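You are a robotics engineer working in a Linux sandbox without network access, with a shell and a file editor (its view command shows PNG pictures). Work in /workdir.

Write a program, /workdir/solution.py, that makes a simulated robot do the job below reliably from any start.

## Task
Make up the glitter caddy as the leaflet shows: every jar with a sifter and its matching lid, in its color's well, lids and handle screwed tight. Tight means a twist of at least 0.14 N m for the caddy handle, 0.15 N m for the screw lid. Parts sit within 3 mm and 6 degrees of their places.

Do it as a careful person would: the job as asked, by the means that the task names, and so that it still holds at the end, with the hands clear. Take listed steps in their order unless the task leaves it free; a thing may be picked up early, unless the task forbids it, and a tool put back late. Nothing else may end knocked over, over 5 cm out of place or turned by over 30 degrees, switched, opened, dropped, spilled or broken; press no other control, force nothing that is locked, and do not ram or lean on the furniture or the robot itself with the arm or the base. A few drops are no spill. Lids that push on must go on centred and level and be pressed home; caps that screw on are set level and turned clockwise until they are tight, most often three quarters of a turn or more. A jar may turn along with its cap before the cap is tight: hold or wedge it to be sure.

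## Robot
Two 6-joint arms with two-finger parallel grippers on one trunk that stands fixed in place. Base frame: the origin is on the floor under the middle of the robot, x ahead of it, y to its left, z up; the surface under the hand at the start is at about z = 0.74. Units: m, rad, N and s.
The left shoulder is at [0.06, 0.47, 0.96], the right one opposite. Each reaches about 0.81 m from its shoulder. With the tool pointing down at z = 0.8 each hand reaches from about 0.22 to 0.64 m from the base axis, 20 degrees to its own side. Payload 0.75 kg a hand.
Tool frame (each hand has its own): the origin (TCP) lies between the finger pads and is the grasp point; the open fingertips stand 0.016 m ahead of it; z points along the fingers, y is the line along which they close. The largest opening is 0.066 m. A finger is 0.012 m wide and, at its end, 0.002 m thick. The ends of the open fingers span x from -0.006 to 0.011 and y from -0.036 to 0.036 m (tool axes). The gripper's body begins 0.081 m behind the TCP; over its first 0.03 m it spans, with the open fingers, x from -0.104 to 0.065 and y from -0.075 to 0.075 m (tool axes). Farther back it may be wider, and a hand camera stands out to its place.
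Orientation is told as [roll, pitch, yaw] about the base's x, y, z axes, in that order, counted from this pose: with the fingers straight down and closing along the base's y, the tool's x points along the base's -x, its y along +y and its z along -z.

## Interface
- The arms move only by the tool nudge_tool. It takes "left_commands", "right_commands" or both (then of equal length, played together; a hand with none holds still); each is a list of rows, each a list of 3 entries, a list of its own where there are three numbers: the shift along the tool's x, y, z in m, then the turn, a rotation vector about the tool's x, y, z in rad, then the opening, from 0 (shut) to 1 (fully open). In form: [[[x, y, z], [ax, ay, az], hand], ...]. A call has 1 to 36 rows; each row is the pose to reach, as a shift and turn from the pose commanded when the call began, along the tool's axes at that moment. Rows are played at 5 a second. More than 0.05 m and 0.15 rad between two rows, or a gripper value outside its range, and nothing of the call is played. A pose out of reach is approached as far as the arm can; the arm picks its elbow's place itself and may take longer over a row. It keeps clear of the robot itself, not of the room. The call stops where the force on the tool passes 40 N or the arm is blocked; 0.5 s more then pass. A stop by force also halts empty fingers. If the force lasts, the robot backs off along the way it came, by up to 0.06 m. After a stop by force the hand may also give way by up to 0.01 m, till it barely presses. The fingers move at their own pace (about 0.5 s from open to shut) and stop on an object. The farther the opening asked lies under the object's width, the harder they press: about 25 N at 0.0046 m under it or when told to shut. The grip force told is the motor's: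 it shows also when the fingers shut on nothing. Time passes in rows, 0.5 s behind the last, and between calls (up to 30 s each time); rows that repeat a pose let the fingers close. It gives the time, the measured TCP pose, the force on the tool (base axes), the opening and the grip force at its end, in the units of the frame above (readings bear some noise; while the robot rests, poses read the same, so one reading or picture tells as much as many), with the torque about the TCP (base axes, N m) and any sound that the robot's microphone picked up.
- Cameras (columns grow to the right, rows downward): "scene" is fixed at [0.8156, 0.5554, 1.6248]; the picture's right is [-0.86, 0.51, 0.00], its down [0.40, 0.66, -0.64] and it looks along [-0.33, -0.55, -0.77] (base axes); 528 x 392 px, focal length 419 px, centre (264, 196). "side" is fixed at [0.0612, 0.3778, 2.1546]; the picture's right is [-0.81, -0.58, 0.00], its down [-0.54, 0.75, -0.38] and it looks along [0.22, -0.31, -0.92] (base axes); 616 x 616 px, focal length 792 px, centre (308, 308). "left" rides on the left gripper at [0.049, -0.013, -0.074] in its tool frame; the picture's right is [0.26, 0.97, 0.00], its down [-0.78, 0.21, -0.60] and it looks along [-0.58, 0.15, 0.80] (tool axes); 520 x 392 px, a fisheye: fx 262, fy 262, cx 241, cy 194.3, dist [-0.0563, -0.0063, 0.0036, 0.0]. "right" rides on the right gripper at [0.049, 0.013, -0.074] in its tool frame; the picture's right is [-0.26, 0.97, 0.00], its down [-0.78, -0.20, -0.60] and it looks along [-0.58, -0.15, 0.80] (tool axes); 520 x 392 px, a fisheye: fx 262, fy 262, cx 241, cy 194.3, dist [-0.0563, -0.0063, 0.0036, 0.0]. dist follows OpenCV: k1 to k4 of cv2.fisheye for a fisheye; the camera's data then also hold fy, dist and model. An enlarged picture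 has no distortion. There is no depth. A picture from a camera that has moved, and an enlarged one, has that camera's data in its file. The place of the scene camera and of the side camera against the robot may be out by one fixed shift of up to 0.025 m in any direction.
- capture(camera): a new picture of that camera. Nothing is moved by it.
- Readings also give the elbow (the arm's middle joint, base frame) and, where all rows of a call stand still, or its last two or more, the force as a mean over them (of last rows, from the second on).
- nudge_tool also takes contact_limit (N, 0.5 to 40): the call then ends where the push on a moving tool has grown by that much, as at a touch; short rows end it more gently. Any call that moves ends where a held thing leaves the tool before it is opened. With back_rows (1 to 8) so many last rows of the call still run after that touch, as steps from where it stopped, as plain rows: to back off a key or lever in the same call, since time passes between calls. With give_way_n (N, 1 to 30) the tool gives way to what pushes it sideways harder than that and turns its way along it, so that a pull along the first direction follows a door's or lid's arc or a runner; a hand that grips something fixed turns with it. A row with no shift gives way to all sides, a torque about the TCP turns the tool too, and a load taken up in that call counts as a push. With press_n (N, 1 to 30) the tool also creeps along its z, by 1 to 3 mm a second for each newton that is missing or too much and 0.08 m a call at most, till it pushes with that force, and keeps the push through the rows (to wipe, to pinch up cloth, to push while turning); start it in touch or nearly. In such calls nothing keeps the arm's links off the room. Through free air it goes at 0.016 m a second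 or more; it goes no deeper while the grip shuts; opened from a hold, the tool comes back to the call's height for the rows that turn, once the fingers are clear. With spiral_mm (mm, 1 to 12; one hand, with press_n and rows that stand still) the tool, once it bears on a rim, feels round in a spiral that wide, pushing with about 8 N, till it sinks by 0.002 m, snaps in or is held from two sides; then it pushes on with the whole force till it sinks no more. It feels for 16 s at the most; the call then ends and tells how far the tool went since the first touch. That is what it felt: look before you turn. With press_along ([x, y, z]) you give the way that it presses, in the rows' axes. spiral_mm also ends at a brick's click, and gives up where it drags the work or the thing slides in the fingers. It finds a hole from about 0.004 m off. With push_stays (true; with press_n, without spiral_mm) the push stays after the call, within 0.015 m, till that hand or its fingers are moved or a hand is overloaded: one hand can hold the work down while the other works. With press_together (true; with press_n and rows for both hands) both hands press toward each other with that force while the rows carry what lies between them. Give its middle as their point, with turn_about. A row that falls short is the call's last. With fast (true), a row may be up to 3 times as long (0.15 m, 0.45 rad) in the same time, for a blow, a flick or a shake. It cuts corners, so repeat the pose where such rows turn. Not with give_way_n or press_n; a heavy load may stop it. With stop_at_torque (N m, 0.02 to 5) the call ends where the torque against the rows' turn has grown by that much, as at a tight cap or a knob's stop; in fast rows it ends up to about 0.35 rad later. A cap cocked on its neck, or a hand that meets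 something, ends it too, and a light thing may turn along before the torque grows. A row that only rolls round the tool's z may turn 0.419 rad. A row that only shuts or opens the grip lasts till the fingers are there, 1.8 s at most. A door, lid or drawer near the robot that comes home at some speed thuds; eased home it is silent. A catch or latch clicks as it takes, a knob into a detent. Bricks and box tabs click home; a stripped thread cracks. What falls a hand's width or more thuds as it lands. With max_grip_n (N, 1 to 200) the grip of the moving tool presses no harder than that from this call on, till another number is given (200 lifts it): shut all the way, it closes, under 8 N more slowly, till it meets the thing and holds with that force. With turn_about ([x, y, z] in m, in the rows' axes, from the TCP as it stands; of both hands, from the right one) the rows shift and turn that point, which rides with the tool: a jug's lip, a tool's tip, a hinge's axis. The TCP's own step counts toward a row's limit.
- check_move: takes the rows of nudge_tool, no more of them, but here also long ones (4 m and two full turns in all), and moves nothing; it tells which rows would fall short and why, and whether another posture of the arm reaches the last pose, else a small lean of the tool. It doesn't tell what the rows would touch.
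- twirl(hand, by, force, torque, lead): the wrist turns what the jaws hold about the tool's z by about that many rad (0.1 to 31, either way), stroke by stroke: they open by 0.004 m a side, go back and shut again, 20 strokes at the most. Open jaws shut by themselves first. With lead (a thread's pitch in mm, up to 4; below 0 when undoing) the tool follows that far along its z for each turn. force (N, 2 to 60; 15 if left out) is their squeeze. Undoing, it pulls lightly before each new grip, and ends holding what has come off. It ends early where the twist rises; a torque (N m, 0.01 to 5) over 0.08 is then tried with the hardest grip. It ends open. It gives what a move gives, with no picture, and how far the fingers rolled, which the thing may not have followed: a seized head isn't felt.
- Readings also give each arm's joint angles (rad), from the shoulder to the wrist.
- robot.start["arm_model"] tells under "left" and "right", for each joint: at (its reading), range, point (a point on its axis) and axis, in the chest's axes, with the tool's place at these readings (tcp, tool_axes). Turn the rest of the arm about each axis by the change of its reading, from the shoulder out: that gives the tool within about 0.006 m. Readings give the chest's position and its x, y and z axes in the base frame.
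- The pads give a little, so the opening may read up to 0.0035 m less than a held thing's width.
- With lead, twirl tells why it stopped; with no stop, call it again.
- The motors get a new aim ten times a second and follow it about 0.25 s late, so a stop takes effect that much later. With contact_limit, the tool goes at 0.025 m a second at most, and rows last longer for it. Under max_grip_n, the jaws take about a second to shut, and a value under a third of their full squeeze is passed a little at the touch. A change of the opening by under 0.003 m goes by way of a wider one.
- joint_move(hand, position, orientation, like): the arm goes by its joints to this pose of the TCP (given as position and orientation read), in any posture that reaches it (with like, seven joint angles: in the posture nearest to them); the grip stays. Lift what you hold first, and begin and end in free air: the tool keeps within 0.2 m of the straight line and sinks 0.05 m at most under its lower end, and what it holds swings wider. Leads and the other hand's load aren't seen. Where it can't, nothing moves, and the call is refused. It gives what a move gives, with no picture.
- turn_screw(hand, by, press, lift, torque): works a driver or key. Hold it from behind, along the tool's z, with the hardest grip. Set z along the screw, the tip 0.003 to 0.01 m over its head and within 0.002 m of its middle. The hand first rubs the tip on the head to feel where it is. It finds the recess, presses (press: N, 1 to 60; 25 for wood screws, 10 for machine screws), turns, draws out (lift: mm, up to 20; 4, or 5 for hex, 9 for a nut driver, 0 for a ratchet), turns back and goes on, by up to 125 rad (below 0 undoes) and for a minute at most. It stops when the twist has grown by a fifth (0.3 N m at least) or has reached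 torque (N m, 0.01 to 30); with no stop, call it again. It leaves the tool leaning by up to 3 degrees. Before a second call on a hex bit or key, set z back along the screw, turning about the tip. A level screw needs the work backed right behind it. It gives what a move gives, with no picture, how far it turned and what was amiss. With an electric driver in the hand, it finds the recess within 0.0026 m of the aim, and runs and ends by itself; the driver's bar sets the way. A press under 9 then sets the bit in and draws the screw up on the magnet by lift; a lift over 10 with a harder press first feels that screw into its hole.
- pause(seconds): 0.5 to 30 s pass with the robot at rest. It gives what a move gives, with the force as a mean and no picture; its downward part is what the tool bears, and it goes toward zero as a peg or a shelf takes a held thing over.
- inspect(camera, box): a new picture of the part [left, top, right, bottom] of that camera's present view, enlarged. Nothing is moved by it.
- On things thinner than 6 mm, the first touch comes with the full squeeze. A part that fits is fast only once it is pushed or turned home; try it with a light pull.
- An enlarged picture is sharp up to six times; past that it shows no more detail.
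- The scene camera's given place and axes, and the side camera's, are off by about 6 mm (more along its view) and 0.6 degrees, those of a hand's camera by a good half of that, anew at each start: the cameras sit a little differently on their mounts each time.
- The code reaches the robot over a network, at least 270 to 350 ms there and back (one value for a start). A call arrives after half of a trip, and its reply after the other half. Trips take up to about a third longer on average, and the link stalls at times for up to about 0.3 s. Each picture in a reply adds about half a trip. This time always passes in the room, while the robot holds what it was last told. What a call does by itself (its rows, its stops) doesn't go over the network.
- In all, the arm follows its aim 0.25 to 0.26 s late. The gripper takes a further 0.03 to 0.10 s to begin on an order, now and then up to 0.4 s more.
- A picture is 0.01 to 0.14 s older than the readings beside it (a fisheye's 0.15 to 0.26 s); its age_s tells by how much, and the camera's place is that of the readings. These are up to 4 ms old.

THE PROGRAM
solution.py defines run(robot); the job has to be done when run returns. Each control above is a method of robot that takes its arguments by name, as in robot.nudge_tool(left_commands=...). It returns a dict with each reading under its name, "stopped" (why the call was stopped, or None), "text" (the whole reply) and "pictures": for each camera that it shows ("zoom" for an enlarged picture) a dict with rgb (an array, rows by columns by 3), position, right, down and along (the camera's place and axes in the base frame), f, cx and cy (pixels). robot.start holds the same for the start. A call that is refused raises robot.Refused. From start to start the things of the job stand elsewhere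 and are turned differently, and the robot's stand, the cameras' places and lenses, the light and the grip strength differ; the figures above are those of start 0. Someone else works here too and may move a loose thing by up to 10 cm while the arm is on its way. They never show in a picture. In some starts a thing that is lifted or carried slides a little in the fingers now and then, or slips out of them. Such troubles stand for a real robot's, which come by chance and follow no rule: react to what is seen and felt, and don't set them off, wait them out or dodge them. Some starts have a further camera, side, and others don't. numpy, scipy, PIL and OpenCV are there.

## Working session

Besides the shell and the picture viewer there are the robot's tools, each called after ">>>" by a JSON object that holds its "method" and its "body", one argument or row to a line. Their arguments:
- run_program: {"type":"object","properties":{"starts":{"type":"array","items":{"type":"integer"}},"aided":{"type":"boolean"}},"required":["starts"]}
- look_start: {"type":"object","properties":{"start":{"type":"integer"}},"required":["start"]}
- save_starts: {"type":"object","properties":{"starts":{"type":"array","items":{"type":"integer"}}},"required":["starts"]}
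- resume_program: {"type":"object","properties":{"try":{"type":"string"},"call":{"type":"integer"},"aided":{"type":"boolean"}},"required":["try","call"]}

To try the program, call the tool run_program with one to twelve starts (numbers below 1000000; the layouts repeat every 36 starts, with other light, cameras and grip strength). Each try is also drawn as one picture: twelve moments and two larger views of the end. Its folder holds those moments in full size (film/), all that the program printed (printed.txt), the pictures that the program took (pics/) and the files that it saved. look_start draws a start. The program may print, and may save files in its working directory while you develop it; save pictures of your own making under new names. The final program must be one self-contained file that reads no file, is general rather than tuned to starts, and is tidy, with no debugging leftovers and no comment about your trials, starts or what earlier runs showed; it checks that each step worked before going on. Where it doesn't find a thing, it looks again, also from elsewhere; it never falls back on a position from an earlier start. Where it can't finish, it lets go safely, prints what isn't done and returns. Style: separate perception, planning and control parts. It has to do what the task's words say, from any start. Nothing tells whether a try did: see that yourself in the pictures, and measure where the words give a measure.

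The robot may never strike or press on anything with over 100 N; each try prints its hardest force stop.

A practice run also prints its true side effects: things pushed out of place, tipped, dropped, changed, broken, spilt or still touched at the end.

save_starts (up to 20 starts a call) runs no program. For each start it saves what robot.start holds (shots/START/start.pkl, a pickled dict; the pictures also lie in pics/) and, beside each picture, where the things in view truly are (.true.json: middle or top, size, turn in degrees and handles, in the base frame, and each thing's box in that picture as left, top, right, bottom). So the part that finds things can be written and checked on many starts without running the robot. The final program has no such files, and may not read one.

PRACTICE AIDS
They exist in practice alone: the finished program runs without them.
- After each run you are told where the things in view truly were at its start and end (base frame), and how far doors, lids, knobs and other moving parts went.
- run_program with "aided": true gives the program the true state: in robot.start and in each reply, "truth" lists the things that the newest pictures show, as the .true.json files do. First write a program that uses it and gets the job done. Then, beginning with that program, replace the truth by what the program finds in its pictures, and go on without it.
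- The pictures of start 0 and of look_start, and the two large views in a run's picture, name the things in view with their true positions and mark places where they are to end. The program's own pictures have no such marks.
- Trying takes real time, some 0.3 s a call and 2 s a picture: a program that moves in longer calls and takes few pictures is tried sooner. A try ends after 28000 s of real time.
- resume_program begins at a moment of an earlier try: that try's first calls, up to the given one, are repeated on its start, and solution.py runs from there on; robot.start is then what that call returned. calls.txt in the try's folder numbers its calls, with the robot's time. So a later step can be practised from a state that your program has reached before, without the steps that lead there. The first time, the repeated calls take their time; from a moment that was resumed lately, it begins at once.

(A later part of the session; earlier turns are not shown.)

```bash
cd /workdir && cat src/36_table.py src/37_caddy.py src/38_locate.py src/44_calibration.py src/50_chain.py
```

```text
# ======================================================================
# Perception: the table and what lies on it
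# ======================================================================

TABLE_TOP = 0.740
MAT_TOP = 0.748


class Grid:
    """Square cells over all of the table that the hands can reach."""

    CELL = 0.003
    CORNER = np.array([0.15, -0.75])
    SHAPE = (270, 480)
    POINTS = np.dstack([CORNER + CELL * np.indices(SHAPE).transpose(1, 2, 0), np.zeros(SHAPE)])

    @classmethod
    def index(cls, points):
        cells = np.clip(np.rint((points[..., :2] - cls.CORNER) / cls.CELL), 0, np.array(cls.SHAPE) - 1).astype(int)
        return cells[..., 0], cells[..., 1]

    @classmethod
    def at(cls, layer, points):
        return layer[cls.index(points)]

    @classmethod
    def distances(cls, point):
        return np.hypot(cls.POINTS[..., 0] - point[0], cls.POINTS[..., 1] - point[1])

    @classmethod
    def disc(cls, radius):
        return cv2.getStructuringElement(cv2.MORPH_ELLIPSE, (1 + 2 * round(radius / cls.CELL),) * 2)


class Mat:
    """Where the work mat covers the table."""

    def __init__(self, views):
        votes = np.zeros(Grid.SHAPE)
        for view in views:
            pixels = view.project(Grid.POINTS + UP * MAT_TOP)
            votes += (view.sample(view.ground[0], pixels) - 0.5) * view.shows_clearly(pixels)
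        covered = cv2.morphologyEx((votes > 0).astype(np.uint8), cv2.MORPH_OPEN, Grid.disc(0.021))
        _, labels, stats, _ = cv2.connectedComponentsWithStats((votes > 0).astype(np.uint8))
        cells = np.argwhere((labels == 1 + stats[1:, cv2.CC_STAT_AREA].argmax()) & (covered > 0))
        corners = cv2.boxPoints(cv2.minAreaRect(np.float32(cells[:, ::-1])))
        inside = cv2.fillConvexPoly(np.zeros(Grid.SHAPE, np.uint8), np.rint(corners).astype(np.int32), 1) > 0
        self.margin = Grid.CELL * (ndimage.distance_transform_edt(inside) - ndimage.distance_transform_edt(~inside))
        self.inward = np.dstack([*np.gradient(ndimage.gaussian_filter(self.margin, 2)), np.zeros(Grid.SHAPE)])
        self.ground = np.where(inside, MAT_TOP, TABLE_TOP)


def find_spots(views, paints):
    """For each paint, the points where the views agree on a patch of it amid bare ground, best first."""
    levels = (0.762, 0.785, 0.82, 0.845)
    inner, outer = (patch / np.float32(patch.sum()) for patch in
                    (Grid.disc(0.015), Grid.disc(0.033) - np.pad(Grid.disc(0.027), 2)))
    scores = np.zeros((len(paints), len(levels), *Grid.SHAPE), np.float32)
    for k, z in enumerate(levels):
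        count = np.zeros(Grid.SHAPE, np.float32)
        for view in views:
            pixels = np.float32(view.project(Grid.POINTS + UP * z))
            clear = np.float32(view.shows_clearly(pixels))
            seen, around = cv2.filter2D(clear, -1, inner) > 0.8, cv2.filter2D(clear, -1, outer) + 0.01
            bare = cv2.filter2D(clear * view.sample(np.maximum(*view.ground), pixels), -1, outer) / around
            count += seen
            for score, paint in zip(scores, paints):
                if k < 2 or paint == "brown":
                    strength = view.sample(view.paint(paint), pixels)
                    excess = cv2.filter2D(strength, -1, inner) - cv2.filter2D(strength * clear, -1, outer) / around
                    score[k] += seen * np.tanh(excess / 0.25) * (1 if k > 1 else np.minimum(1.5 * bare, 1))
        scores[:, k] /= count + 0.3
    spots = {}
    for score, paint in zip(scores, paints):
        best = score.max(axis=0)
        peaks = np.argwhere((best == cv2.dilate(best, Grid.disc(0.03))) & (best > 0.15))
        spots[paint] = [Grid.POINTS[i, j] + UP * levels[score[:, i, j].argmax()]
                        for i, j in sorted(peaks, key=lambda cell: -best[tuple(cell)])]
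    return spots


def find_clutter(views, mat, known):
    """How high things other than the known ones (point clouds) can stand on each cell.

    A column ends where some picture shows bare ground behind it."""
    masks, covered, free = [], np.zeros(Grid.SHAPE, bool), np.zeros(Grid.SHAPE, bool)
    for view in views:
        pixels = view.project(Grid.POINTS + UP * MAT_TOP)
        wood, unknown = cv2.erode(view.ground[1], np.ones((3, 3), np.uint8)), view.blind.copy()
        on_mat = pixels[(mat.margin > 0.006) & view.shows(pixels, -20)]
        if len(on_mat):
            cv2.fillConvexPoly(wood, cv2.convexHull(np.int32(on_mat)), 0)
        for cloud in known:
            middle = cloud.mean(axis=0)
            if view.shows(view.project(middle), -150):
                cv2.fillConvexPoly(unknown, cv2.convexHull(np.int32(view.project(cloud + 0.008 * unit(cloud - middle)))), 1)
        masks.append(cv2.morphologyEx(view.ground[0] | wood, cv2.MORPH_OPEN, np.ones((7, 7), np.uint8)) * (1 - unknown))
        seen = view.shows(pixels, 3) & (view.sample(unknown, pixels) == 0)
        covered |= seen
        free |= seen & (view.sample(masks[-1], pixels) > 0)
    covered &= ~free & (Grid.POINTS[..., 0] > Grid.POINTS[mat.margin > 0, 0].min())
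    covered = cv2.morphologyEx(np.uint8(covered), cv2.MORPH_OPEN, np.ones((2, 2), np.uint8)) > 0
    covered &= (np.abs(mat.margin) > 0.012)

    steps = np.arange(MAT_TOP, MAT_TOP + 0.25, 0.008)
    columns = Grid.POINTS[covered][None] + steps[:, None, None] * UP
    tops = np.full(columns.shape[1], steps[-1])
    for view, mask in zip(views, masks):
        pixels = view.project(columns)
        column, row = np.moveaxis(np.int32(np.clip(pixels + 0.5, 0, [view.width - 1, view.height - 1])), -1, 0)
        tops = np.minimum(tops, np.where(view.shows(pixels) & (mask[row, column] > 0), steps[:, None], np.inf).min(axis=0))
    heights = np.zeros(Grid.SHAPE)
    heights[covered] = tops
    return heights


def find_caddy(view):
    """Looks for the five rings anywhere on the table."""
    grid = Grid.POINTS + UP * (MAT_TOP + CADDY_HEIGHT)
    pixels, disc = view.project(grid), np.float32(Grid.disc(0.029))
    maps = [np.sqrt(np.abs(cv2.filter2D(np.minimum(view.sample(view.paint(colour), pixels), 0.2) * view.shows(pixels), -1, disc)))
            for colour in COLOURS]
    options = []
    for yaw in np.radians(np.arange(0, 360, 5)):
        turn = rotation(UP * yaw)
        total = sum(np.roll(paint, np.rint(-(turn @ well_centre(colour))[:2] / Grid.CELL).astype(int), (0, 1))
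                    for colour, paint in zip(COLOURS, maps)) * (grid[..., 0] < 0.72)
        options.append((total.max(), Pose(turn, grid[np.unravel_index(total.argmax(), total.shape)])))
    rough = max(options, key=lambda option: option[0])[1]
    return fit_edges([view], ring_edges, rough, freedom(0.02, 0.02, 0.15, 0.15), (0.016, 0.012, 0.008, 0.005, 0.003, 0.002))


# ======================================================================
# Perception: where a part is
# ======================================================================

COARSE, FINE = (0.024, 0.012), (0.005, 0.003)
SEEN = {JAR: 0.36, SIFTER: 0.5, LID: 0.55, HANDLE: 0.33}  # the least support of a loose part
PLAIN = {JAR: 0.55, SIFTER: 0.68, LID: 0.7, HANDLE: 0.48}  # with this much, no other attitude is tried
HELD = 0.2  # the least support of a part in the fingers' shade or in its seat


def views_of(views, spot):
    """The sharpest few of the views that show a spot."""
    around = spot + 0.012 * circle(6)
    showing = [view for view in views if view.shows_clearly(view.project(around)).mean() > 0.6]
    return sorted(showing, key=lambda view: norm(view.pose.p - spot) / view.f)[:4]


def fit_loose(part, views, world, spot):
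    """The pose of a loose part near a spot: upright, tilted on the mat's edge, or any other way up."""
    shape, mat = part.shape, world.mat
    if not views:
        return Fit(Pose(p=spot), 0.0, 0.0)
    upright = fit_edges(views, part.edges, world.rest(part, UP, spot), freedom(0.008, 0.002), COARSE + FINE)
    margin = Grid.at(mat.margin, upright.pose.p)
    fits = [(upright, -0.05 if 0.005 - shape.body[0, 0] < margin < -0.005 else 0.06)]
    if -shape.radius - 0.008 < margin < 0.008:
        outward = -unit(Grid.at(mat.inward, upright.pose.p))
        spread = np.r_[freedom(0.008, 0.002, 0.02), [np.r_[0, 0, 0, 0.1 * np.cross(UP, outward)]]]
        fits += [(fit_edges(views, part.edges, world.rest(part, leaning(tilt, outward), spot), spread, COARSE + FINE), 0.04)
                 for tilt in (0.22, 0.45)]
    if max(fit.support for fit, _ in fits) < PLAIN[shape]:
        axes = [-UP] * (shape in (SIFTER, LID)) + [leaning(tilt, way) for tilt in (0.6, 1.55) for way in circle(12)]
        starts = [world.rest(part, axis, spot - shape.bulk * axis) for axis in axes]
        rough = [fit_edges(views, part.edges, start, freedom(0.01, 0.005, 0.2, 0.25), COARSE) for start in starts]
        fits += [(fit_edges(views, part.edges, fit.pose, freedom(0.005, 0.004, 0.15, 0.15), COARSE[1:] + FINE), 0.0)
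                 for fit in sorted(rough, key=lambda fit: -fit.support)[:6]]
    return max(fits, key=lambda entry: entry[0].support + entry[1])[0]


def fit_near(views, edges_from, start, spread, scatter):
    """The best of the fits begun at a pose and at steps (rows like spread's) to both sides of it."""
    def merit(fit):
        step = np.r_[fit.pose.p - start.p, np.cross(start.z, fit.pose.z)]
        surprise = np.sum(np.linalg.lstsq(np.transpose(spread), step, rcond=None)[0] ** 2)
        return fit.support * min(1.0, 1.25 * fit.visible / max(fits[0].visible, 0.01)) - 0.008 * min(surprise, 10)

    steps = np.r_[np.zeros((1, 6)), scatter, -np.asarray(scatter)]
    fits = [fit_edges(views, edges_from, Pose(rotation(step[3:]) @ start.R, start.p + step[:3]), spread, FINE + (0.002,))
            for step in steps]
    return max(fits, key=merit)


def centred(hold, shape):
    """A part's pose in the tool's frame once the closing fingers have squared it up."""
    axis = unit(hold.z * [1, 0, 1])
    return Pose.along(axis, hold @ (UP * shape.grip) * [1, 0, 1] - shape.grip * axis)


def fit_held(part, view, tool, hold):
    """Where a part sits between the fingers; it may have slid, sunk, or swung about the pads."""
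    start, closing = tool @ hold, tool.R[:, 1]
    shifts = np.c_[tool.R.T, np.zeros((3, 3))] * [[0.002], [0.001], [0.002]]
    turns = np.array([0.06 * closing, (0.05 if part.shape is HANDLE else 0.015) * np.cross(closing, start.z)])
    spread = np.r_[shifts, np.c_[np.cross(turns, start.p - tool @ PAD), turns]]
    sinking = np.outer(np.arange(0.014, min(0.035, 0.75 * part.shape.length), 0.006), np.r_[unit(UP - closing * closing[2]), 0, 0, 0])
    scatter = np.r_[1.5 * spread[[0, 2, 3]], 4 * spread[[0, 2, 3]], 7 * spread[[3]], sinking]
    return fit_near([view], part.edges, start, spread, scatter)


def unhidden(edges_from, pose, covers):
    """A model's edges without what the covering parts hide of it at about this pose."""
    def edges(eye):
        left = edges_from(eye)
        for cover in covers:
            left = [edge.clear_of(eye, cover.shape, pose.inverse() @ cover.pose) for edge in left]
        return left
    return edges


class World:
    """What is known of the table, the caddy and the parts."""

    def __init__(self):
        self.jars = [Part(JAR, colour, colour) for colour in COLOURS]
        self.sifters = [Part(SIFTER, "white", colour) for colour in COLOURS]
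        self.lids = [Part(LID, colour, colour) for colour in COLOURS]
        self.handle = Part(HANDLE, "brown")
        self.parts = [*self.lids, *self.jars, *self.sifters, self.handle]
        self.caddy = self.mat = None
        self.clutter = np.zeros(Grid.SHAPE)

    @property
    def loose(self):
        return [part for part in self.parts if part.pose and not part.placed]

    def others(self, *without):
        return [part for part in self.parts if part.pose and part not in without]

    def under(self, part):
        """The parts that this one goes on, the lowest first."""
        shapes = {SIFTER: (JAR,), LID: (JAR, SIFTER)}.get(part.shape, ())
        return [other for other in self.parts if other.well == part.well and other.shape in shapes]

    def seat(self, part):
        """Where a part belongs."""
        if self.under(part):
            base = self.under(part)[0].pose.p
        else:
            base = self.caddy @ well_centre(part.well) if part.well else self.caddy.p
        return Pose(p=base + UP * part.shape.seat)

    def move_caddy(self, pose):
        for part in self.parts:
            if part.placed:
                part.pose = pose @ self.caddy.inverse() @ part.pose
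        self.caddy = pose

    def clouds(self, *without):
        middles = [np.zeros(3), *map(well_centre, COLOURS)]
        caddy = [PETAL.skin(0.002) + middle - UP * CADDY_HEIGHT / 2 for middle in middles]
        caddy += [STUD.skin(0.002) + UP * STUD.length / 2] * (STUD not in without)
        return [self.caddy @ cloud for cloud in caddy] + [part.cloud for part in self.others(*without)]

    def heights(self, *without):
        """The top of the ground, the caddy or a part over each cell."""
        heights, points = self.mat.ground.copy(), np.concatenate(self.clouds(*without))
        np.maximum.at(heights, Grid.index(points), points[:, 2])
        return heights

    def covers(self, point, *without):
        """The parts near enough to hide something at this point."""
        return [part for part in self.others(*without) if norm(level(part.pose.p - point)) < 0.16]

    def rest(self, part, axis, point):
        """The pose of a part that stands on the ground with this axis, its middle over the point."""
        shape = part.shape
        low = point + shape.radius * unit(level(axis)) * axis[2] - axis * shape.length / 2 * abs(axis[2])
        return Pose.along(axis, [*point[:2], Grid.at(self.mat.ground, low) + shape.depth(axis)])

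    def find_parts(self, views):
        """Forgets the loose parts that the views show to be gone, and looks for all that are missing."""
        for part in self.loose:
            showing = views_of(views, part.spot)
            fit = fit_edges(showing, part.edges, part.pose, freedom(0.002, 0.001), FINE) if showing else None
            if fit and fit.visible > 0.8 and fit.support < 0.6 * SEEN[part.shape]:
                part.pose = None
        missing = [part for part in self.parts if not part.pose]
        spots = find_spots(views, sorted({part.paint for part in missing})) if missing else {}

        @cache
        def fit_at(shape, paint, rank):
            return fit_loose(Part(shape, paint), views_of(views, spots[paint][rank]), self, spots[paint][rank])

        for part in missing:
            ranks = [rank for rank, spot in enumerate(spots[part.paint]) if self._vacant(spot)][:6 if part.shape is SIFTER else 3]
            fits = [fit_at(part.shape, part.paint, rank) for rank in ranks]
            fits = [fit for fit in fits if fit.support > SEEN[part.shape] and fit.visible > 0.9 and self._vacant(fit.pose.p)]
            if fits:
                part.pose = max(fits, key=lambda fit: fit.support - 0.1 / fit.visible).pose

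    def _vacant(self, point):
        return (norm(level(point - self.caddy.p)) > CADDY_RADIUS - 0.01 and point[0] < 0.86
                and all(norm(level(point - part.spot)) > 0.028 for part in self.loose))


# ======================================================================
# Perception: where the hands and their cameras truly are
# ======================================================================

SIGHTING_NOISE = np.r_[[0.0004] * 3, [0.003] * 3]


class HandEye:
    """An arm's joint offsets and the seat of its camera on the gripper."""

    SPREAD = np.r_[[0.01] * 3, [0.06] * 3, 0.003, 0.003, 0.006, [0.005] * 3]

    def __init__(self, chain):
        self.chain = chain
        self.errors = np.zeros(12)
        self.cast = np.zeros(2)
        self.mounts = []

    @property
    def offsets(self):
        return self.errors[:6]

    @property
    def mount(self):
        """The camera's pose in the tool's frame."""
        return Pose().stepped(np.median(self.mounts, axis=0)).stepped(self.errors[6:])

    def view(self, picture, motors):
        view = View(picture, cast=self.cast)
        view.eye, view.picture, view.motors = self, picture, motors
        view.told_mount = self.chain.forward(motors).inverse() @ view.pose
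        self.mounts.append(Pose().step_to(view.told_mount))
        view.pose = self.camera(view, self.errors)
        return view

    def corrected(self, view):
        """An earlier view with what is known of the errors now."""
        return self.view(view.picture, view.motors)

    def balance(self, views):
        """Takes the camera's colour cast from how it shows the mat."""
        samples = []
        for view in views:
            chroma = np.dstack(view.chroma) - MAT_CHROMA
            grey = np.all(np.abs(chroma) < [0.09, 0.13], axis=2) & (view.rgb.min(axis=2) > 80) & (view.rgb.max(axis=2) < 190)
            samples.append(chroma[grey] + view.cast)
        self.cast = np.median(np.concatenate(samples + [[self.cast]]), axis=0)

    def camera(self, view, errors):
        return self.chain.forward(view.motors + errors[:6]) @ view.told_mount.stepped(errors[6:])

    def sensitivity(self, joints, point):
        """How each error shifts and turns a thing seen at this point."""
        tool, axes, pivots = self.chain.links(joints)
        camera = tool @ self.mount
        axes = np.r_[axes, np.zeros((3, 3)), camera.R.T]
        shifts = np.cross(axes, point - np.r_[pivots, [camera.p] * 6])
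        shifts[6:9] = camera.R.T
        return np.r_[shifts.T, axes.T]


def calibrate(eyes, sightings):
    """Sets the eyes' errors so that all sightings (view, caddy's pose in the camera) agree.

    Returns the caddy's pose and by how far each sighting misses it."""
    first = sightings[0][0].pose @ sightings[0][1]
    flat = Pose(rotation(UP * bearing(first.R[:, 0])), [*first.p[:2], MAT_TOP + CADDY_HEIGHT])

    def errors_of(values):
        return {eye: values[6 + 12 * i:18 + 12 * i] * HandEye.SPREAD for i, eye in enumerate(eyes)}

    def residuals(values):
        caddy, errors = flat.stepped(values[:6] * 0.01), errors_of(values)
        misses = [caddy.step_to(view.eye.camera(view, errors[view.eye]) @ seen) / SIGHTING_NOISE for view, seen in sightings]
        return np.r_[np.ravel(misses), values[2:5] * [3, 10, 10], values[6:]]

    start = np.r_[np.zeros(6), np.ravel([eye.errors / HandEye.SPREAD for eye in eyes])]
    values = least_squares(residuals, start, loss="soft_l1", f_scale=2.0, ftol=1e-5).x
    for eye, errors in errors_of(values).items():
        eye.errors = errors
    caddy = flat.stepped(values[:6] * 0.01 * [1, 1, 1, 0, 0, 1])
    return caddy, [norm((view.eye.camera(view, view.eye.errors) @ seen).p - caddy.p) for view, seen in sightings]


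# ======================================================================
# Planning: the arm's kinematics
# ======================================================================

class Chain:
    """Waist, shoulder, elbow and a roll-pitch-roll wrist, sized from the robot's own model."""

    TOOL_IN_WRIST = np.array([[0.0, 0.0, 1.0], [0.0, 1.0, 0.0], [-1.0, 0.0, 0.0]])

    def __init__(self, model, chest):
        moving = [0, 1, 3, 4, 5, 6]
        at, points = np.array(model["at"])[moving], np.array(model["point"])[moving]
        upper = points[2] - points[1]
        self.shoulder = points[1] + chest
        self.upper = norm(upper)
        self.fore = norm(points[4] - points[2])
        self.hand = norm(model["tcp"] - points[4])
        self.handedness = model["axis"][0][2]
        self.crank = math.atan2(upper[2], upper @ heading(self.handedness * at[0])) + at[1]
        self.limits = np.array(model["range"])[moving] + [0.1, -0.1]
        self.limits[3] = (-1.9, 1.9)
        self.limits[4, 0] = 0.25

    def links(self, joints):
        """The tool's pose, and each joint's axis and a point on it."""
        R, axes = np.eye(3), []
        for index, angle in zip((2, 1, 1, 0, 1, 0), joints - [0, 0, math.pi / 2, 0, 0, 0]):
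            axes.append(R[:, index])
            R = R @ rotation(np.eye(3)[index] * angle)
        rise = self.crank - joints[1]
        elbow = self.shoulder + self.upper * (math.cos(rise) * heading(joints[0]) + math.sin(rise) * UP)
        wrist = elbow + self.fore * axes[3]
        tool = Pose(R @ self.TOOL_IN_WRIST, wrist + self.hand * axes[5])
        return tool, np.array(axes), np.array([self.shoulder, self.shoulder, elbow, wrist, wrist, wrist])

    def forward(self, joints):
        return self.links(joints)[0]

    def stretch(self, pose):
        """The wrist's distance from the shoulder, as a share of the arm's length."""
        return norm(pose.p - self.hand * pose.z - self.shoulder) / (self.upper + self.fore)

    def inverse(self, pose):
        """The joint angles for a pose, whether or not they are allowed."""
        x, y, z = pose.p - self.hand * pose.z - self.shoulder
        span = min(math.hypot(x, y, z), self.upper + self.fore - 1e-6)
        at_shoulder = math.acos(min(1.0, (self.upper**2 + span**2 - self.fore**2) / (2 * self.upper * span)))
        at_elbow = math.acos(min(1.0, (self.upper**2 + self.fore**2 - span**2) / (2 * self.upper * self.fore)))
        waist, rise = math.atan2(y, x), math.atan2(z, math.hypot(x, y)) + at_shoulder
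        droop = math.pi - at_elbow - rise
        M = (rotation(UP * waist) @ rotation([0, droop, 0])).T @ pose.R @ self.TOOL_IN_WRIST.T
        return np.array([waist, self.crank - rise, droop - self.crank + rise + math.pi / 2,
                         math.atan2(M[1, 0], -M[2, 0]), math.acos(min(1.0, M[0, 0])), math.atan2(M[0, 1], M[0, 2])])

    def reaches(self, pose):
        if not 0.25 < self.stretch(pose) < 0.975:
            return False
        joints = self.inverse(pose)
        return bool(np.all((joints > self.limits[:, 0]) & (joints < self.limits[:, 1])))

    def nearest(self, pose):
        """The pose, drawn in toward the shoulder where it is out of reach."""
        wrist = pose.p - self.hand * pose.z - self.shoulder
        limit = math.sqrt(max((0.975 * (self.upper + self.fore)) ** 2 - wrist[2] ** 2, 0.01))
        return pose.shifted(unit(level(wrist)) * min(0.0, limit - norm(wrist[:2])))

    def line(self, start, end):
        """Joint angles along the straight line between two poses."""
        step = start.step_to(end)
        count = 1 + int(max(norm(step[:3]) / 0.012, norm(step[3:]) / 0.1))
        return [self.inverse(start.toward(end, (i + 1) / count)) for i in range(count)]


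def joint_steps(start, end, step):
    return list(np.linspace(start, end, 2 + int(np.max(np.abs(end - start) / step)))[1:])
```

```bash
cd /workdir && cat src/60_plan.py src/70_arm.py
```

```text
# ======================================================================
# Planning: grasps, places and paths
# ======================================================================

SCREWING_SIDE, HELPING_SIDE = SIDES = "right", "left"
STATION_REACH = 0.505  # from the screwing arm's shoulder to the caddy's stud
FULL_GAP = 0.066
PAD = np.array([0.0, 0.0, 0.009])  # where the pads' ends bear, in the tool's frame
LIFT = 0.06
SLANTS = np.radians([0, 10, -10, 20, -20, 30, -30, 38, -38, 46, -46, 55, -55, 65, -65, 80, -80, 95, -95, 135, -135])
SEATING_SLANT = {JAR: np.radians([-21, 39]), SIFTER: np.radians([-11, 31]), LID: (-0.01, 0.01), HANDLE: (-0.01, 0.01)}
ROOM_TO_GRASP, ROOM_TO_LEAVE = 0.009, 0.005


@cache
def gripper_points(gap):
    """Points on the gripper's skin, with a margin round its body."""
    z = np.array([16, 10, 3, -5, -14, -24, -38, -50, -65])
    half_width = np.interp(-z, [-16, 50, 65], [7, 28, 24])
    thickness = np.interp(-z, [-16, 38], [2.5, 23])
    fingers = [np.c_[1.5 + edge * half_width, side * (gap * 500 + depth * thickness), z]
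               for edge in (-1, 0, 1) for side in (-1, 1) for depth in (0, 1)]
    rail = itertools.product((-25, 0, 25), range(-80, 81, 16), (-74, -105))
    camera = itertools.product((40, 70), (-25, 0, 25), (-64, -90))
    housing = itertools.product((-115, -95, -75, -55, -35), (-36, -12, 12, 36), (-99, -150))
    wrist = itertools.product((-35, 35), (-35, 0, 35), (-150, -200))
    return np.concatenate(fingers + [list(box) for box in (rail, camera, housing, wrist)]) / 1000


def holding(shape, slant):
    """A part's pose in the tool's frame when the fingers lean against its axis by the slant."""
    R = rotation([0, slant, 0]) @ np.diag([1.0, -1.0, -1.0])
    return Pose(R, PAD - R[:, 2] * shape.grip)


def open_gap(shape, room):
    return min(FULL_GAP, 2 * (shape.radius + room))


def brought_to(tool, hold, goal):
    """The tool's pose, least changed, in which what it holds has the goal's place and axis."""
    return Pose(rotation_onto((tool @ hold).z, goal.z) @ (tool @ hold).R, goal.p) @ hold.inverse()


class Obstacles:
    """Height maps of all that stands on the table, grown by a margin."""

    def __init__(self, world, *without, across=0.003, above=0.0015):
        self.sure, self.unsure = (cv2.dilate(layer, Grid.disc(across)) + above for layer in (world.heights(*without), world.clutter))

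    @classmethod
    def for_travel(cls, world, load):
        """With wide margins, and wherever someone may have pushed a loose part since it was seen."""
        obstacles = cls(world, load, across=0.018, above=0.015)
        for part in world.loose:
            if part is not load:
                near = Grid.distances(part.pose.p) < 0.125
                obstacles.sure[near] = np.maximum(obstacles.sure[near], part.cloud[:, 2].max() + 0.01)
        return obstacles

    def cost(self, points):
        """About 1 for a solid collision; less for a graze, or where clutter only may be."""
        index, z = Grid.index(points), points[..., 2]
        sure = np.clip((self.sure[index] - z) / 0.004, 0, 1)
        unsure = np.clip((self.unsure[index] - z) / 0.008, 0, 1) * np.interp(z, [0.77, 0.84], [0.8, 0.2])
        return float(sure.max() + unsure.max() + sure.mean() + unsure.mean())


@dataclass
class Stance:
    cost: float
    tool: Pose


def best_stance(chain, pose, hold, gap, obstacles, roll=0.0):
    """The best way round a part's axis for the hand to hold it at this pose, if there is one."""
    stances, points = [], gripper_points(gap)
    for turn in np.arange(24) * math.pi / 12:
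        tool = pose @ Pose(rotation(UP * turn)) @ hold.inverse()
        if tool.z[2] < -0.25 and chain.reaches(tool) and chain.reaches(tool.raised(LIFT)):
            joints = chain.inverse(tool)
            if abs(joints[5]) < 2.7:
                cloud = tool @ points
                strain = 8 * max(0.0, chain.stretch(tool) - 0.93) + 0.1 * abs(joints[3]) + 0.04 * abs(joints[5] - roll)
                stances.append(Stance(10 * obstacles.cost(np.r_[cloud, cloud - 0.03 * tool.z]) + strain + (1 + tool.z[2]), tool))
    return min(stances, key=lambda stance: stance.cost, default=None)


@dataclass
class Transfer:
    """One arm takes a part at the grasp and brings it to the goal."""
    cost: float
    side: str
    grasp: Pose
    slant: float
    goal: Pose
    seats: bool


class Planner:
    TOLERABLE = 5.0

    def __init__(self, world, chains):
        self.world, self.chains = world, chains

    def release(self, part, side, hold, goal, obstacles, roll=0.0):
        return best_stance(self.chains[side], goal, hold, open_gap(part.shape, ROOM_TO_LEAVE), obstacles, roll)

    def transfer(self, part, keep_out=None):
        """The next move of a part: to its seat if one grasp does it, else to a better spot on the mat.

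        With keep_out (points), it only moves away from those."""
        world, shape = self.world, part.shape
        around = Obstacles(world, part)
        grasps = {(side, slant): best_stance(chain, part.pose, holding(shape, slant), open_gap(shape, ROOM_TO_GRASP), around)
                  for side, chain in self.chains.items() for slant in SLANTS}
        grasps = {key: stance for key, stance in grasps.items() if stance}

        def options(goal, keys, extra, obstacles=around):
            for side, slant in keys:
                release = self.release(part, side, holding(shape, slant), goal, obstacles)
                if release:
                    cost = grasps[side, slant].cost + release.cost + 0.5 * abs(slant) + extra
                    yield Transfer(cost, side, grasps[side, slant].tool, slant, goal, seats=not extra)

        def stages():
            if keep_out is None:
                low, high = SEATING_SLANT[shape]
                yield options(world.seat(part), [key for key in grasps if low < key[1] < high], 0.0,
                              Obstacles(world, part, *world.under(part)))
            spots = self._free_spots(part, keep_out)
            for cost, spot in spots:
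                yield options(world.rest(part, UP, spot), grasps, 1.5 + cost)
            for cost, spot in spots if part.pose.z[2] < 0.8 else ():
                for side, chain in self.chains.items():
                    lying = world.rest(part, unit(np.cross(UP, spot - chain.shoulder)), spot)
                    yield options(lying, [key for key in grasps if key[0] == side], 4.0 + cost)

        found = []
        for count, stage in enumerate(stages()):
            found += stage
            if count % 5 == 0 and any(option.cost < self.TOLERABLE - 2 * option.seats for option in found):
                break
        return min(found, key=lambda option: option.cost, default=None)

    def put_down(self, part, side, hold):
        """A free spot, upright or else lying, for a part that is in the hand."""
        obstacles = Obstacles(self.world, part)
        for axis in (UP, *circle(4), -UP):
            for _, spot in self._free_spots(part):
                goal = self.world.rest(part, axis, spot)
                release = self.release(part, side, hold, goal, obstacles)
                if release and release.cost < self.TOLERABLE:
                    return goal
        return None

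    def _free_spots(self, part, keep_out=None):
        """Roomy spots on the mat with their costs, those first that the screwing arm reaches best."""
        taken = (self.world.heights(part) > MAT_TOP + 0.002) | (self.world.clutter > 0)
        room = ndimage.distance_transform_edt(~taken) * Grid.CELL
        for point in [self.world.caddy.p] if keep_out is None else keep_out:
            room = np.minimum(room, Grid.distances(point) - CADDY_RADIUS - 0.01)
        reach = Grid.distances(self.chains[SCREWING_SIDE].shoulder)
        costs = 20 * np.maximum(0.06 - room, 0) + 6 * np.maximum(reach - 0.53, 0) + Grid.distances(part.pose.p)
        costs[(room < 0.036) | (self.world.mat.margin < 0.028)] = np.inf
        spots = []
        while len(spots) < 30 and np.isfinite(costs.min()):
            cell = np.unravel_index(costs.argmin(), costs.shape)
            spots.append((costs[cell], Grid.POINTS[cell]))
            costs[Grid.distances(Grid.POINTS[cell]) < 0.05] = np.inf
        return spots

    def caddy_track(self):
        """Points from the caddy to where one hand reaches every well from straight above."""
        world, helper = self.world, self.chains[HELPING_SIDE]
        allowed = (Grid.distances(self.chains[SCREWING_SIDE].shoulder) < STATION_REACH) & (world.mat.margin > 0.08)
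        clear = ndimage.distance_transform_edt(world.clutter == 0) * Grid.CELL

        def cost(track):
            return (norm(level(track[-1] - helper.shoulder)) + 0.02 * len(self.in_the_way(track))
                    + max(0.0, CADDY_RADIUS - Grid.at(world.mat.margin, track[-1]))
                    + 3 * max(0.0, CADDY_RADIUS + 0.01 - Grid.at(clear, track[-1])))

        stations = Grid.POINTS[::2, ::2][allowed[::2, ::2]] + UP * world.caddy.p[2]
        return min((np.linspace(world.caddy.p, station, 8) for station in stations), key=cost)

    def caddy_in_reach(self):
        return norm(level(self.world.caddy.p - self.chains[SCREWING_SIDE].shoulder)) < STATION_REACH + 0.012

    def in_the_way(self, track):
        def gap(part):
            return np.linalg.norm(level(track[:, None] - [*part.ends, part.pose.p]), axis=2).min() - CADDY_RADIUS - part.shape.radius
        return [part for part in self.world.loose if gap(part) < (0.022 if part.shape is HANDLE else 0.012)]

    def sequence(self):
        """All parts in the leaflet's order, each kind beginning with the well that is hardest to reach.

        The sifters are alike, so those near the helping arm are given the wells near it."""
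        world, helper, screwer = self.world, self.chains[HELPING_SIDE].shoulder, self.chains[SCREWING_SIDE].shoulder
        jars = sorted(world.jars, key=lambda jar: -norm(world.seat(jar).p - helper))
        sifters = sorted(world.sifters, key=lambda sifter: -norm(sifter.pose.p - helper) if sifter.pose else 0)
        for sifter, jar in zip(sifters, jars):
            sifter.well = jar.well
        lids = sorted(world.lids, key=lambda lid: -norm(world.caddy @ well_centre(lid.well) - screwer))
        return [*jars, *sifters, *lids, world.handle]


def route(chain, joints, goal, points, obstacles):
    """Joint angles from here to a pose, over what is in the way and no higher than that takes."""
    start, options = chain.forward(joints), []
    lowest = min(start.p[2], goal.p[2])
    for rise in np.arange(0, 0.3, 0.015):
        first, last = (chain.nearest(pose.raised(max(0.0, lowest + rise - pose.p[2]))) for pose in (start, goal))
        cruise = joint_steps(chain.inverse(first), chain.inverse(last), np.array([0.02, 0.03, 0.04, 0.08, 0.06, 0.15]))
        cost = obstacles.cost(np.array([chain.forward(step) @ points for step in cruise]))
        options.append((cost + 0.5 * rise, first, cruise, last))
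        if cost == 0:
            break
    _, first, cruise, last = min(options, key=lambda option: option[0])
    return chain.line(start, first) + cruise + chain.line(last, goal)


def viewpoint(chain, mount, point, distance, slant=0.2, swing=0.0):
    """A tool pose from which the hand's camera looks down at a point, no steeper than the slant."""
    aim = unit(mount.z + 1.2 * UP)
    for extra in np.arange(0, 1.2, 0.05):
        R = tool_axes(bearing(point - chain.shoulder) + swing, slant + extra - angle_between(aim, UP))
        tool = Pose(R, point - R @ (mount.p + distance * aim))
        if chain.reaches(tool):
            return tool
    return chain.nearest(Pose(tool_axes(bearing(point - chain.shoulder), 0.3), point + UP * (distance - 0.08)))


def peeping_pose(tool, mount, point, height):
    """The tool, raised by the height and shifted till its camera sees the point past what it holds."""
    camera = tool.raised(height) @ mount
    sight = tool.z + 0.45 * camera.z
    return tool.raised(height).shifted(point - camera.p - sight * (point - camera.p)[2] / sight[2])


def calibration_postures(eye, point, count):
    """Postures, high over everything, whose views of a point tell most about an arm's errors."""
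    chain, mount, options = eye.chain, eye.mount, []
    for pitch, lean, roll, distance in itertools.product((0, 0.35, 0.7, 1.0), (-0.35, 0, 0.35),
                                                         (-1.6, -0.8, 0, 0.8, 1.6), (0.22, 0.26, 0.3, 0.36)):
        R = tool_axes(bearing(point - chain.shoulder), pitch) @ rotation([lean, 0, 0]) @ rotation([0, 0, roll])
        tool = Pose(R, point - R @ (mount.p + distance * unit(mount.z + 0.6 * UP)))
        steep = unit((tool @ mount).p - point)[2] > 0.6
        high = (tool @ gripper_points(FULL_GAP))[:, 2].min() > MAT_TOP + HANDLE.length + 0.025
        if steep and high and chain.reaches(tool) and tool.p[0] < point[0] + 0.02:
            joints = chain.inverse(tool)
            gains = np.c_[eye.sensitivity(joints, point) * HandEye.SPREAD, np.diag([0.05, 0.05, 0.05, 0, 0, 0.1])]
            gains /= SIGHTING_NOISE[:, None]
            options.append((joints, gains.T @ gains))
    known, postures = np.eye(18), []
    while options and len(postures) < count:
        joints, gain = options.pop(int(np.argmax([np.linalg.slogdet(known + option[1])[1] for option in options])))
        known = known + gain
        postures.append(joints)
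    return sorted(postures, key=lambda joints: joints[5])


# ======================================================================
# Control: the arms
# ======================================================================

class Setback(Exception):
    """A step didn't work out; it can be tried again after a new look."""


class Arm:
    """Moves one hand through true poses, allowing for its joints' offsets, sag and friction."""

    ROWS_PER_CALL = 36

    def __init__(self, robot, side):
        self.robot, self.side = robot, side
        self.chain = Chain(robot.start["arm_model"][side], np.round(robot.start["chest position"], 3))
        self.eye = HandEye(self.chain)
        self.opening = 1.0
        self.command = None  # the motors' aim, unknown after a stop or a move by feel
        self.load = self.hold = None  # the part in the hand and its pose in the tool's frame
        self._read(robot.start)
        self.lens = self.eye.view(robot.start["pictures"][side], self.motors)

    @property
    def joints(self):
        return self.motors + self.eye.offsets

    @property
    def pose(self):
        return self.chain.forward(self.joints)

    def _read(self, reply):
        turn = Rotation.from_euler("xyz", reply[f"{self.side}_orientation"]).as_matrix()
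        self.motors = self.chain.inverse(Pose(turn @ TOOL_DOWN, reply[f"{self.side}_position"]))
        self.gap = reply[f"{self.side}_finger_gap"]
        self.squeeze = reply[f"{self.side}_finger_force"]
        if self.load:
            self.load.pose = self.pose @ self.hold

    def _call(self, name, **arguments):
        try:
            return getattr(self.robot, name)(**arguments)
        except self.robot.Refused as reason:
            self.command = None
            raise Setback(f"the robot refused a call: {reason}") from reason

    def _nudge(self, steps, **feel):
        """Plays rows of six numbers and returns why they were stopped, if they were."""
        rows = [[step[:3].tolist(), step[3:].tolist(), self.opening] for step in steps]
        reply = self._call("nudge_tool", **{f"{self.side}_commands": rows}, **feel)
        self._read(self._call("pause", seconds=1.0) if reply["stopped"] and not feel else reply)
        if feel or reply["stopped"] or "out of reach" in reply["text"]:
            self.command = None
        if self.load and not self.holds(self.load.shape):
            part, self.load = self.load, None
            if not part.placed:
                part.pose = None
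            raise Setback(f"the {part} slipped out of the fingers")
        return reply["stopped"]

    def _lag_limits(self, motors):
        """How far each joint trails its command while its angle rises, and while it falls."""
        load = norm((self.chain.links(motors)[2][3] - self.chain.shoulder)[:2]) / 0.52
        return (np.radians([-0.1, 1.3 * load - 0.85, 0.0, -0.12, -0.15, -0.15]),
                np.radians([0.1, 1.9 * load**2, 0.4, 0.12, 0.25, 0.1]))

    def _commands(self, path):
        """Motor commands that take up each joint's slack along a path of true joint angles."""
        motors, lag = self.motors, self.motors - self.command
        for joints in path:
            change = joints - self.eye.offsets - motors
            motors = motors + change
            slack = np.where(change > 0, *self._lag_limits(motors)) - lag
            rate = np.where(slack * change < 0, 5.0, 0.1) * np.abs(change)
            lag = lag + np.clip(slack, -rate, rate)
            yield motors - lag

    def relax(self):
        """Aims the motors so that the hand stays where it is without pushing."""
        command = self.motors - np.mean(self._lag_limits(self.motors), axis=0)
        aim, sign = self.chain.forward(command), self.chain.handedness
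        reply = self._call("joint_move", hand=self.side, position=aim.p.tolist(),
                           orientation=Rotation.from_matrix(aim.R @ TOOL_DOWN).as_euler("xyz").tolist(),
                           like=np.insert(command * [sign, 1, 1, sign, 1, sign], 2, 0.0).tolist())
        self._read(reply)
        self.command = self.motors if reply["stopped"] else command

    def follow(self, path, stride=0.04):
        """Goes through true joint angles and eases into the last."""
        if self.command is None:
            self.relax()
        stops = [self.command]
        for command in self._commands(path):
            stops += joint_steps(stops[-1], command, 0.04)
        poses = [self.chain.forward(stop) for stop in stops]
        steps = np.array([a.step_to(b) for a, b in zip(poses, poses[1:])])
        lengths = np.maximum(np.linalg.norm(steps[:, :3], axis=1) / stride, np.linalg.norm(steps[:, 3:], axis=1) / 0.135)
        marks = np.r_[0, np.cumsum(lengths + 1e-6)]
        to_go = np.r_[np.arange(0.9, marks[-1], 1.0)[::-1], [d for d in (0.35, 0.1) if d < marks[-1]], 0]
        rows = list(np.column_stack([np.interp(marks[-1] - to_go, marks, joint) for joint in np.transpose(stops)]))
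        while rows:
            aim = self.chain.forward(self.command)
            steps = [aim.step_to(self.chain.forward(row)) for row in rows[:self.ROWS_PER_CALL]]
            steps = list(itertools.takewhile(lambda step: norm(step[3:]) < 2.0, steps))
            self.command, rows = rows[len(steps) - 1], rows[len(steps):]
            stopped = self._nudge(steps)
            if self.command is None:
                raise Setback(stopped or f"a pose was out of the {self.side} arm's reach")

    def move(self, pose, stride=0.02):
        self.follow(self.chain.line(self.pose, self.chain.nearest(pose)), stride)

    def swing(self, joints):
        self.follow(joint_steps(self.joints, joints, 0.1))

    def line_up(self, pose, way, tolerance, point=PAD):
        """Creeps along a way up to a pose, till a point of the tool is on that line."""
        self.move(pose.shifted(-0.008 * way))
        for distance in (0.006, 0.004, 0.003, 0.002, 0.001, 0.0):
            if norm(np.cross(self.pose @ point - pose @ point, way)) < tolerance:
                return
            self.move(pose.shifted(-distance * way), 0.01)

    def grip(self, gap):
        self.opening = min(1.0, gap / FULL_GAP)
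        self._nudge([np.zeros(6)] * 2)

    def holds(self, shape):
        return 1.3 * shape.radius < self.gap < 2 * shape.radius + 0.002

    def let_go(self):
        if self.command is None:
            self.relax()
        part, self.load = self.load, None
        self.grip(open_gap(part.shape, ROOM_TO_LEAVE) if part else self.gap + 2 * ROOM_TO_GRASP)

    def roll_to(self, roll):
        """Rolls the open hand on the spot."""
        if self.command is None:
            self.relax()
        angles = joint_steps(0.0, roll - self.joints[5], 0.4)
        self.command = self.command + np.eye(6)[5] * angles[-1]
        self._nudge([np.eye(6)[5] * angle for angle in angles])

    def twist(self, step, press, torque):
        """Presses on the load and turns it clockwise as far as one call goes; True if the torque was met."""
        start = self.load.pose
        angles = np.r_[np.zeros(4), np.arange(step, self.chain.limits[5, 1] - 0.1 - self.motors[5], step)]
        pivot = level(self.hold.p)
        steps = [np.r_[pivot - rotation(UP * angle) @ pivot, UP * angle] for angle in angles[:self.ROWS_PER_CALL]]
        stopped = self._nudge(steps, press_n=press, stop_at_torque=torque)
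        if self.load.pose.p[2] > start.p[2] + 0.005:  # the robot has backed off, with all that hangs on the thread
            self.move(brought_to(self.pose, self.hold, start), 0.005)
        return "torque" in (stopped or "")

    def zoom(self, points, radius):
        """An enlarged picture of what lies within the radius of some points."""
        lens, points = self.lens, np.atleast_2d(points)
        lens.pose = self.pose @ self.eye.mount
        pixels, radii = lens.project(points), np.array([[radius * lens.scale(point)] for point in points])
        low, high = np.min(pixels - radii, axis=0), np.max(pixels + radii, axis=0)
        half = min(np.max(high - low), lens.height) / 2
        middle = np.clip((low + high) / 2, half, np.array([lens.width, lens.height]) - half)
        reply = self._call("inspect", camera=self.side, box=[int(v) for v in np.r_[middle - half, middle + half]])
        return self.eye.view(reply["pictures"]["zoom"], self.motors)


class Hands:
    """Both arms; only one at a time works over the table."""

    def __init__(self, robot, world):
        self.world = world
        self.arms = {side: Arm(robot, side) for side in SIDES}
        self.working = self.arms[SCREWING_SIDE]

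    def take(self, side):
        for arm in self.arms.values():
            if arm.side != side:
                self.park(arm)
        self.working = self.arms[side]
        return self.working

    def park(self, arm):
        rest = Pose(tool_axes(0.0), arm.chain.shoulder + [0.3, 0.0, 0.06])
        if norm(arm.pose.p - rest.p) > 0.03:
            self.travel(arm, rest)

    def travel(self, arm, goal):
        goal = arm.chain.nearest(goal)
        if self.world.mat is None:
            arm.swing(arm.chain.inverse(goal))
            return
        points = np.r_[gripper_points(FULL_GAP), arm.hold @ arm.load.shape.skin(0.012) if arm.load else [PAD]]
        arm.follow(route(arm.chain, arm.joints, goal, points, Obstacles.for_travel(self.world, arm.load)))
```

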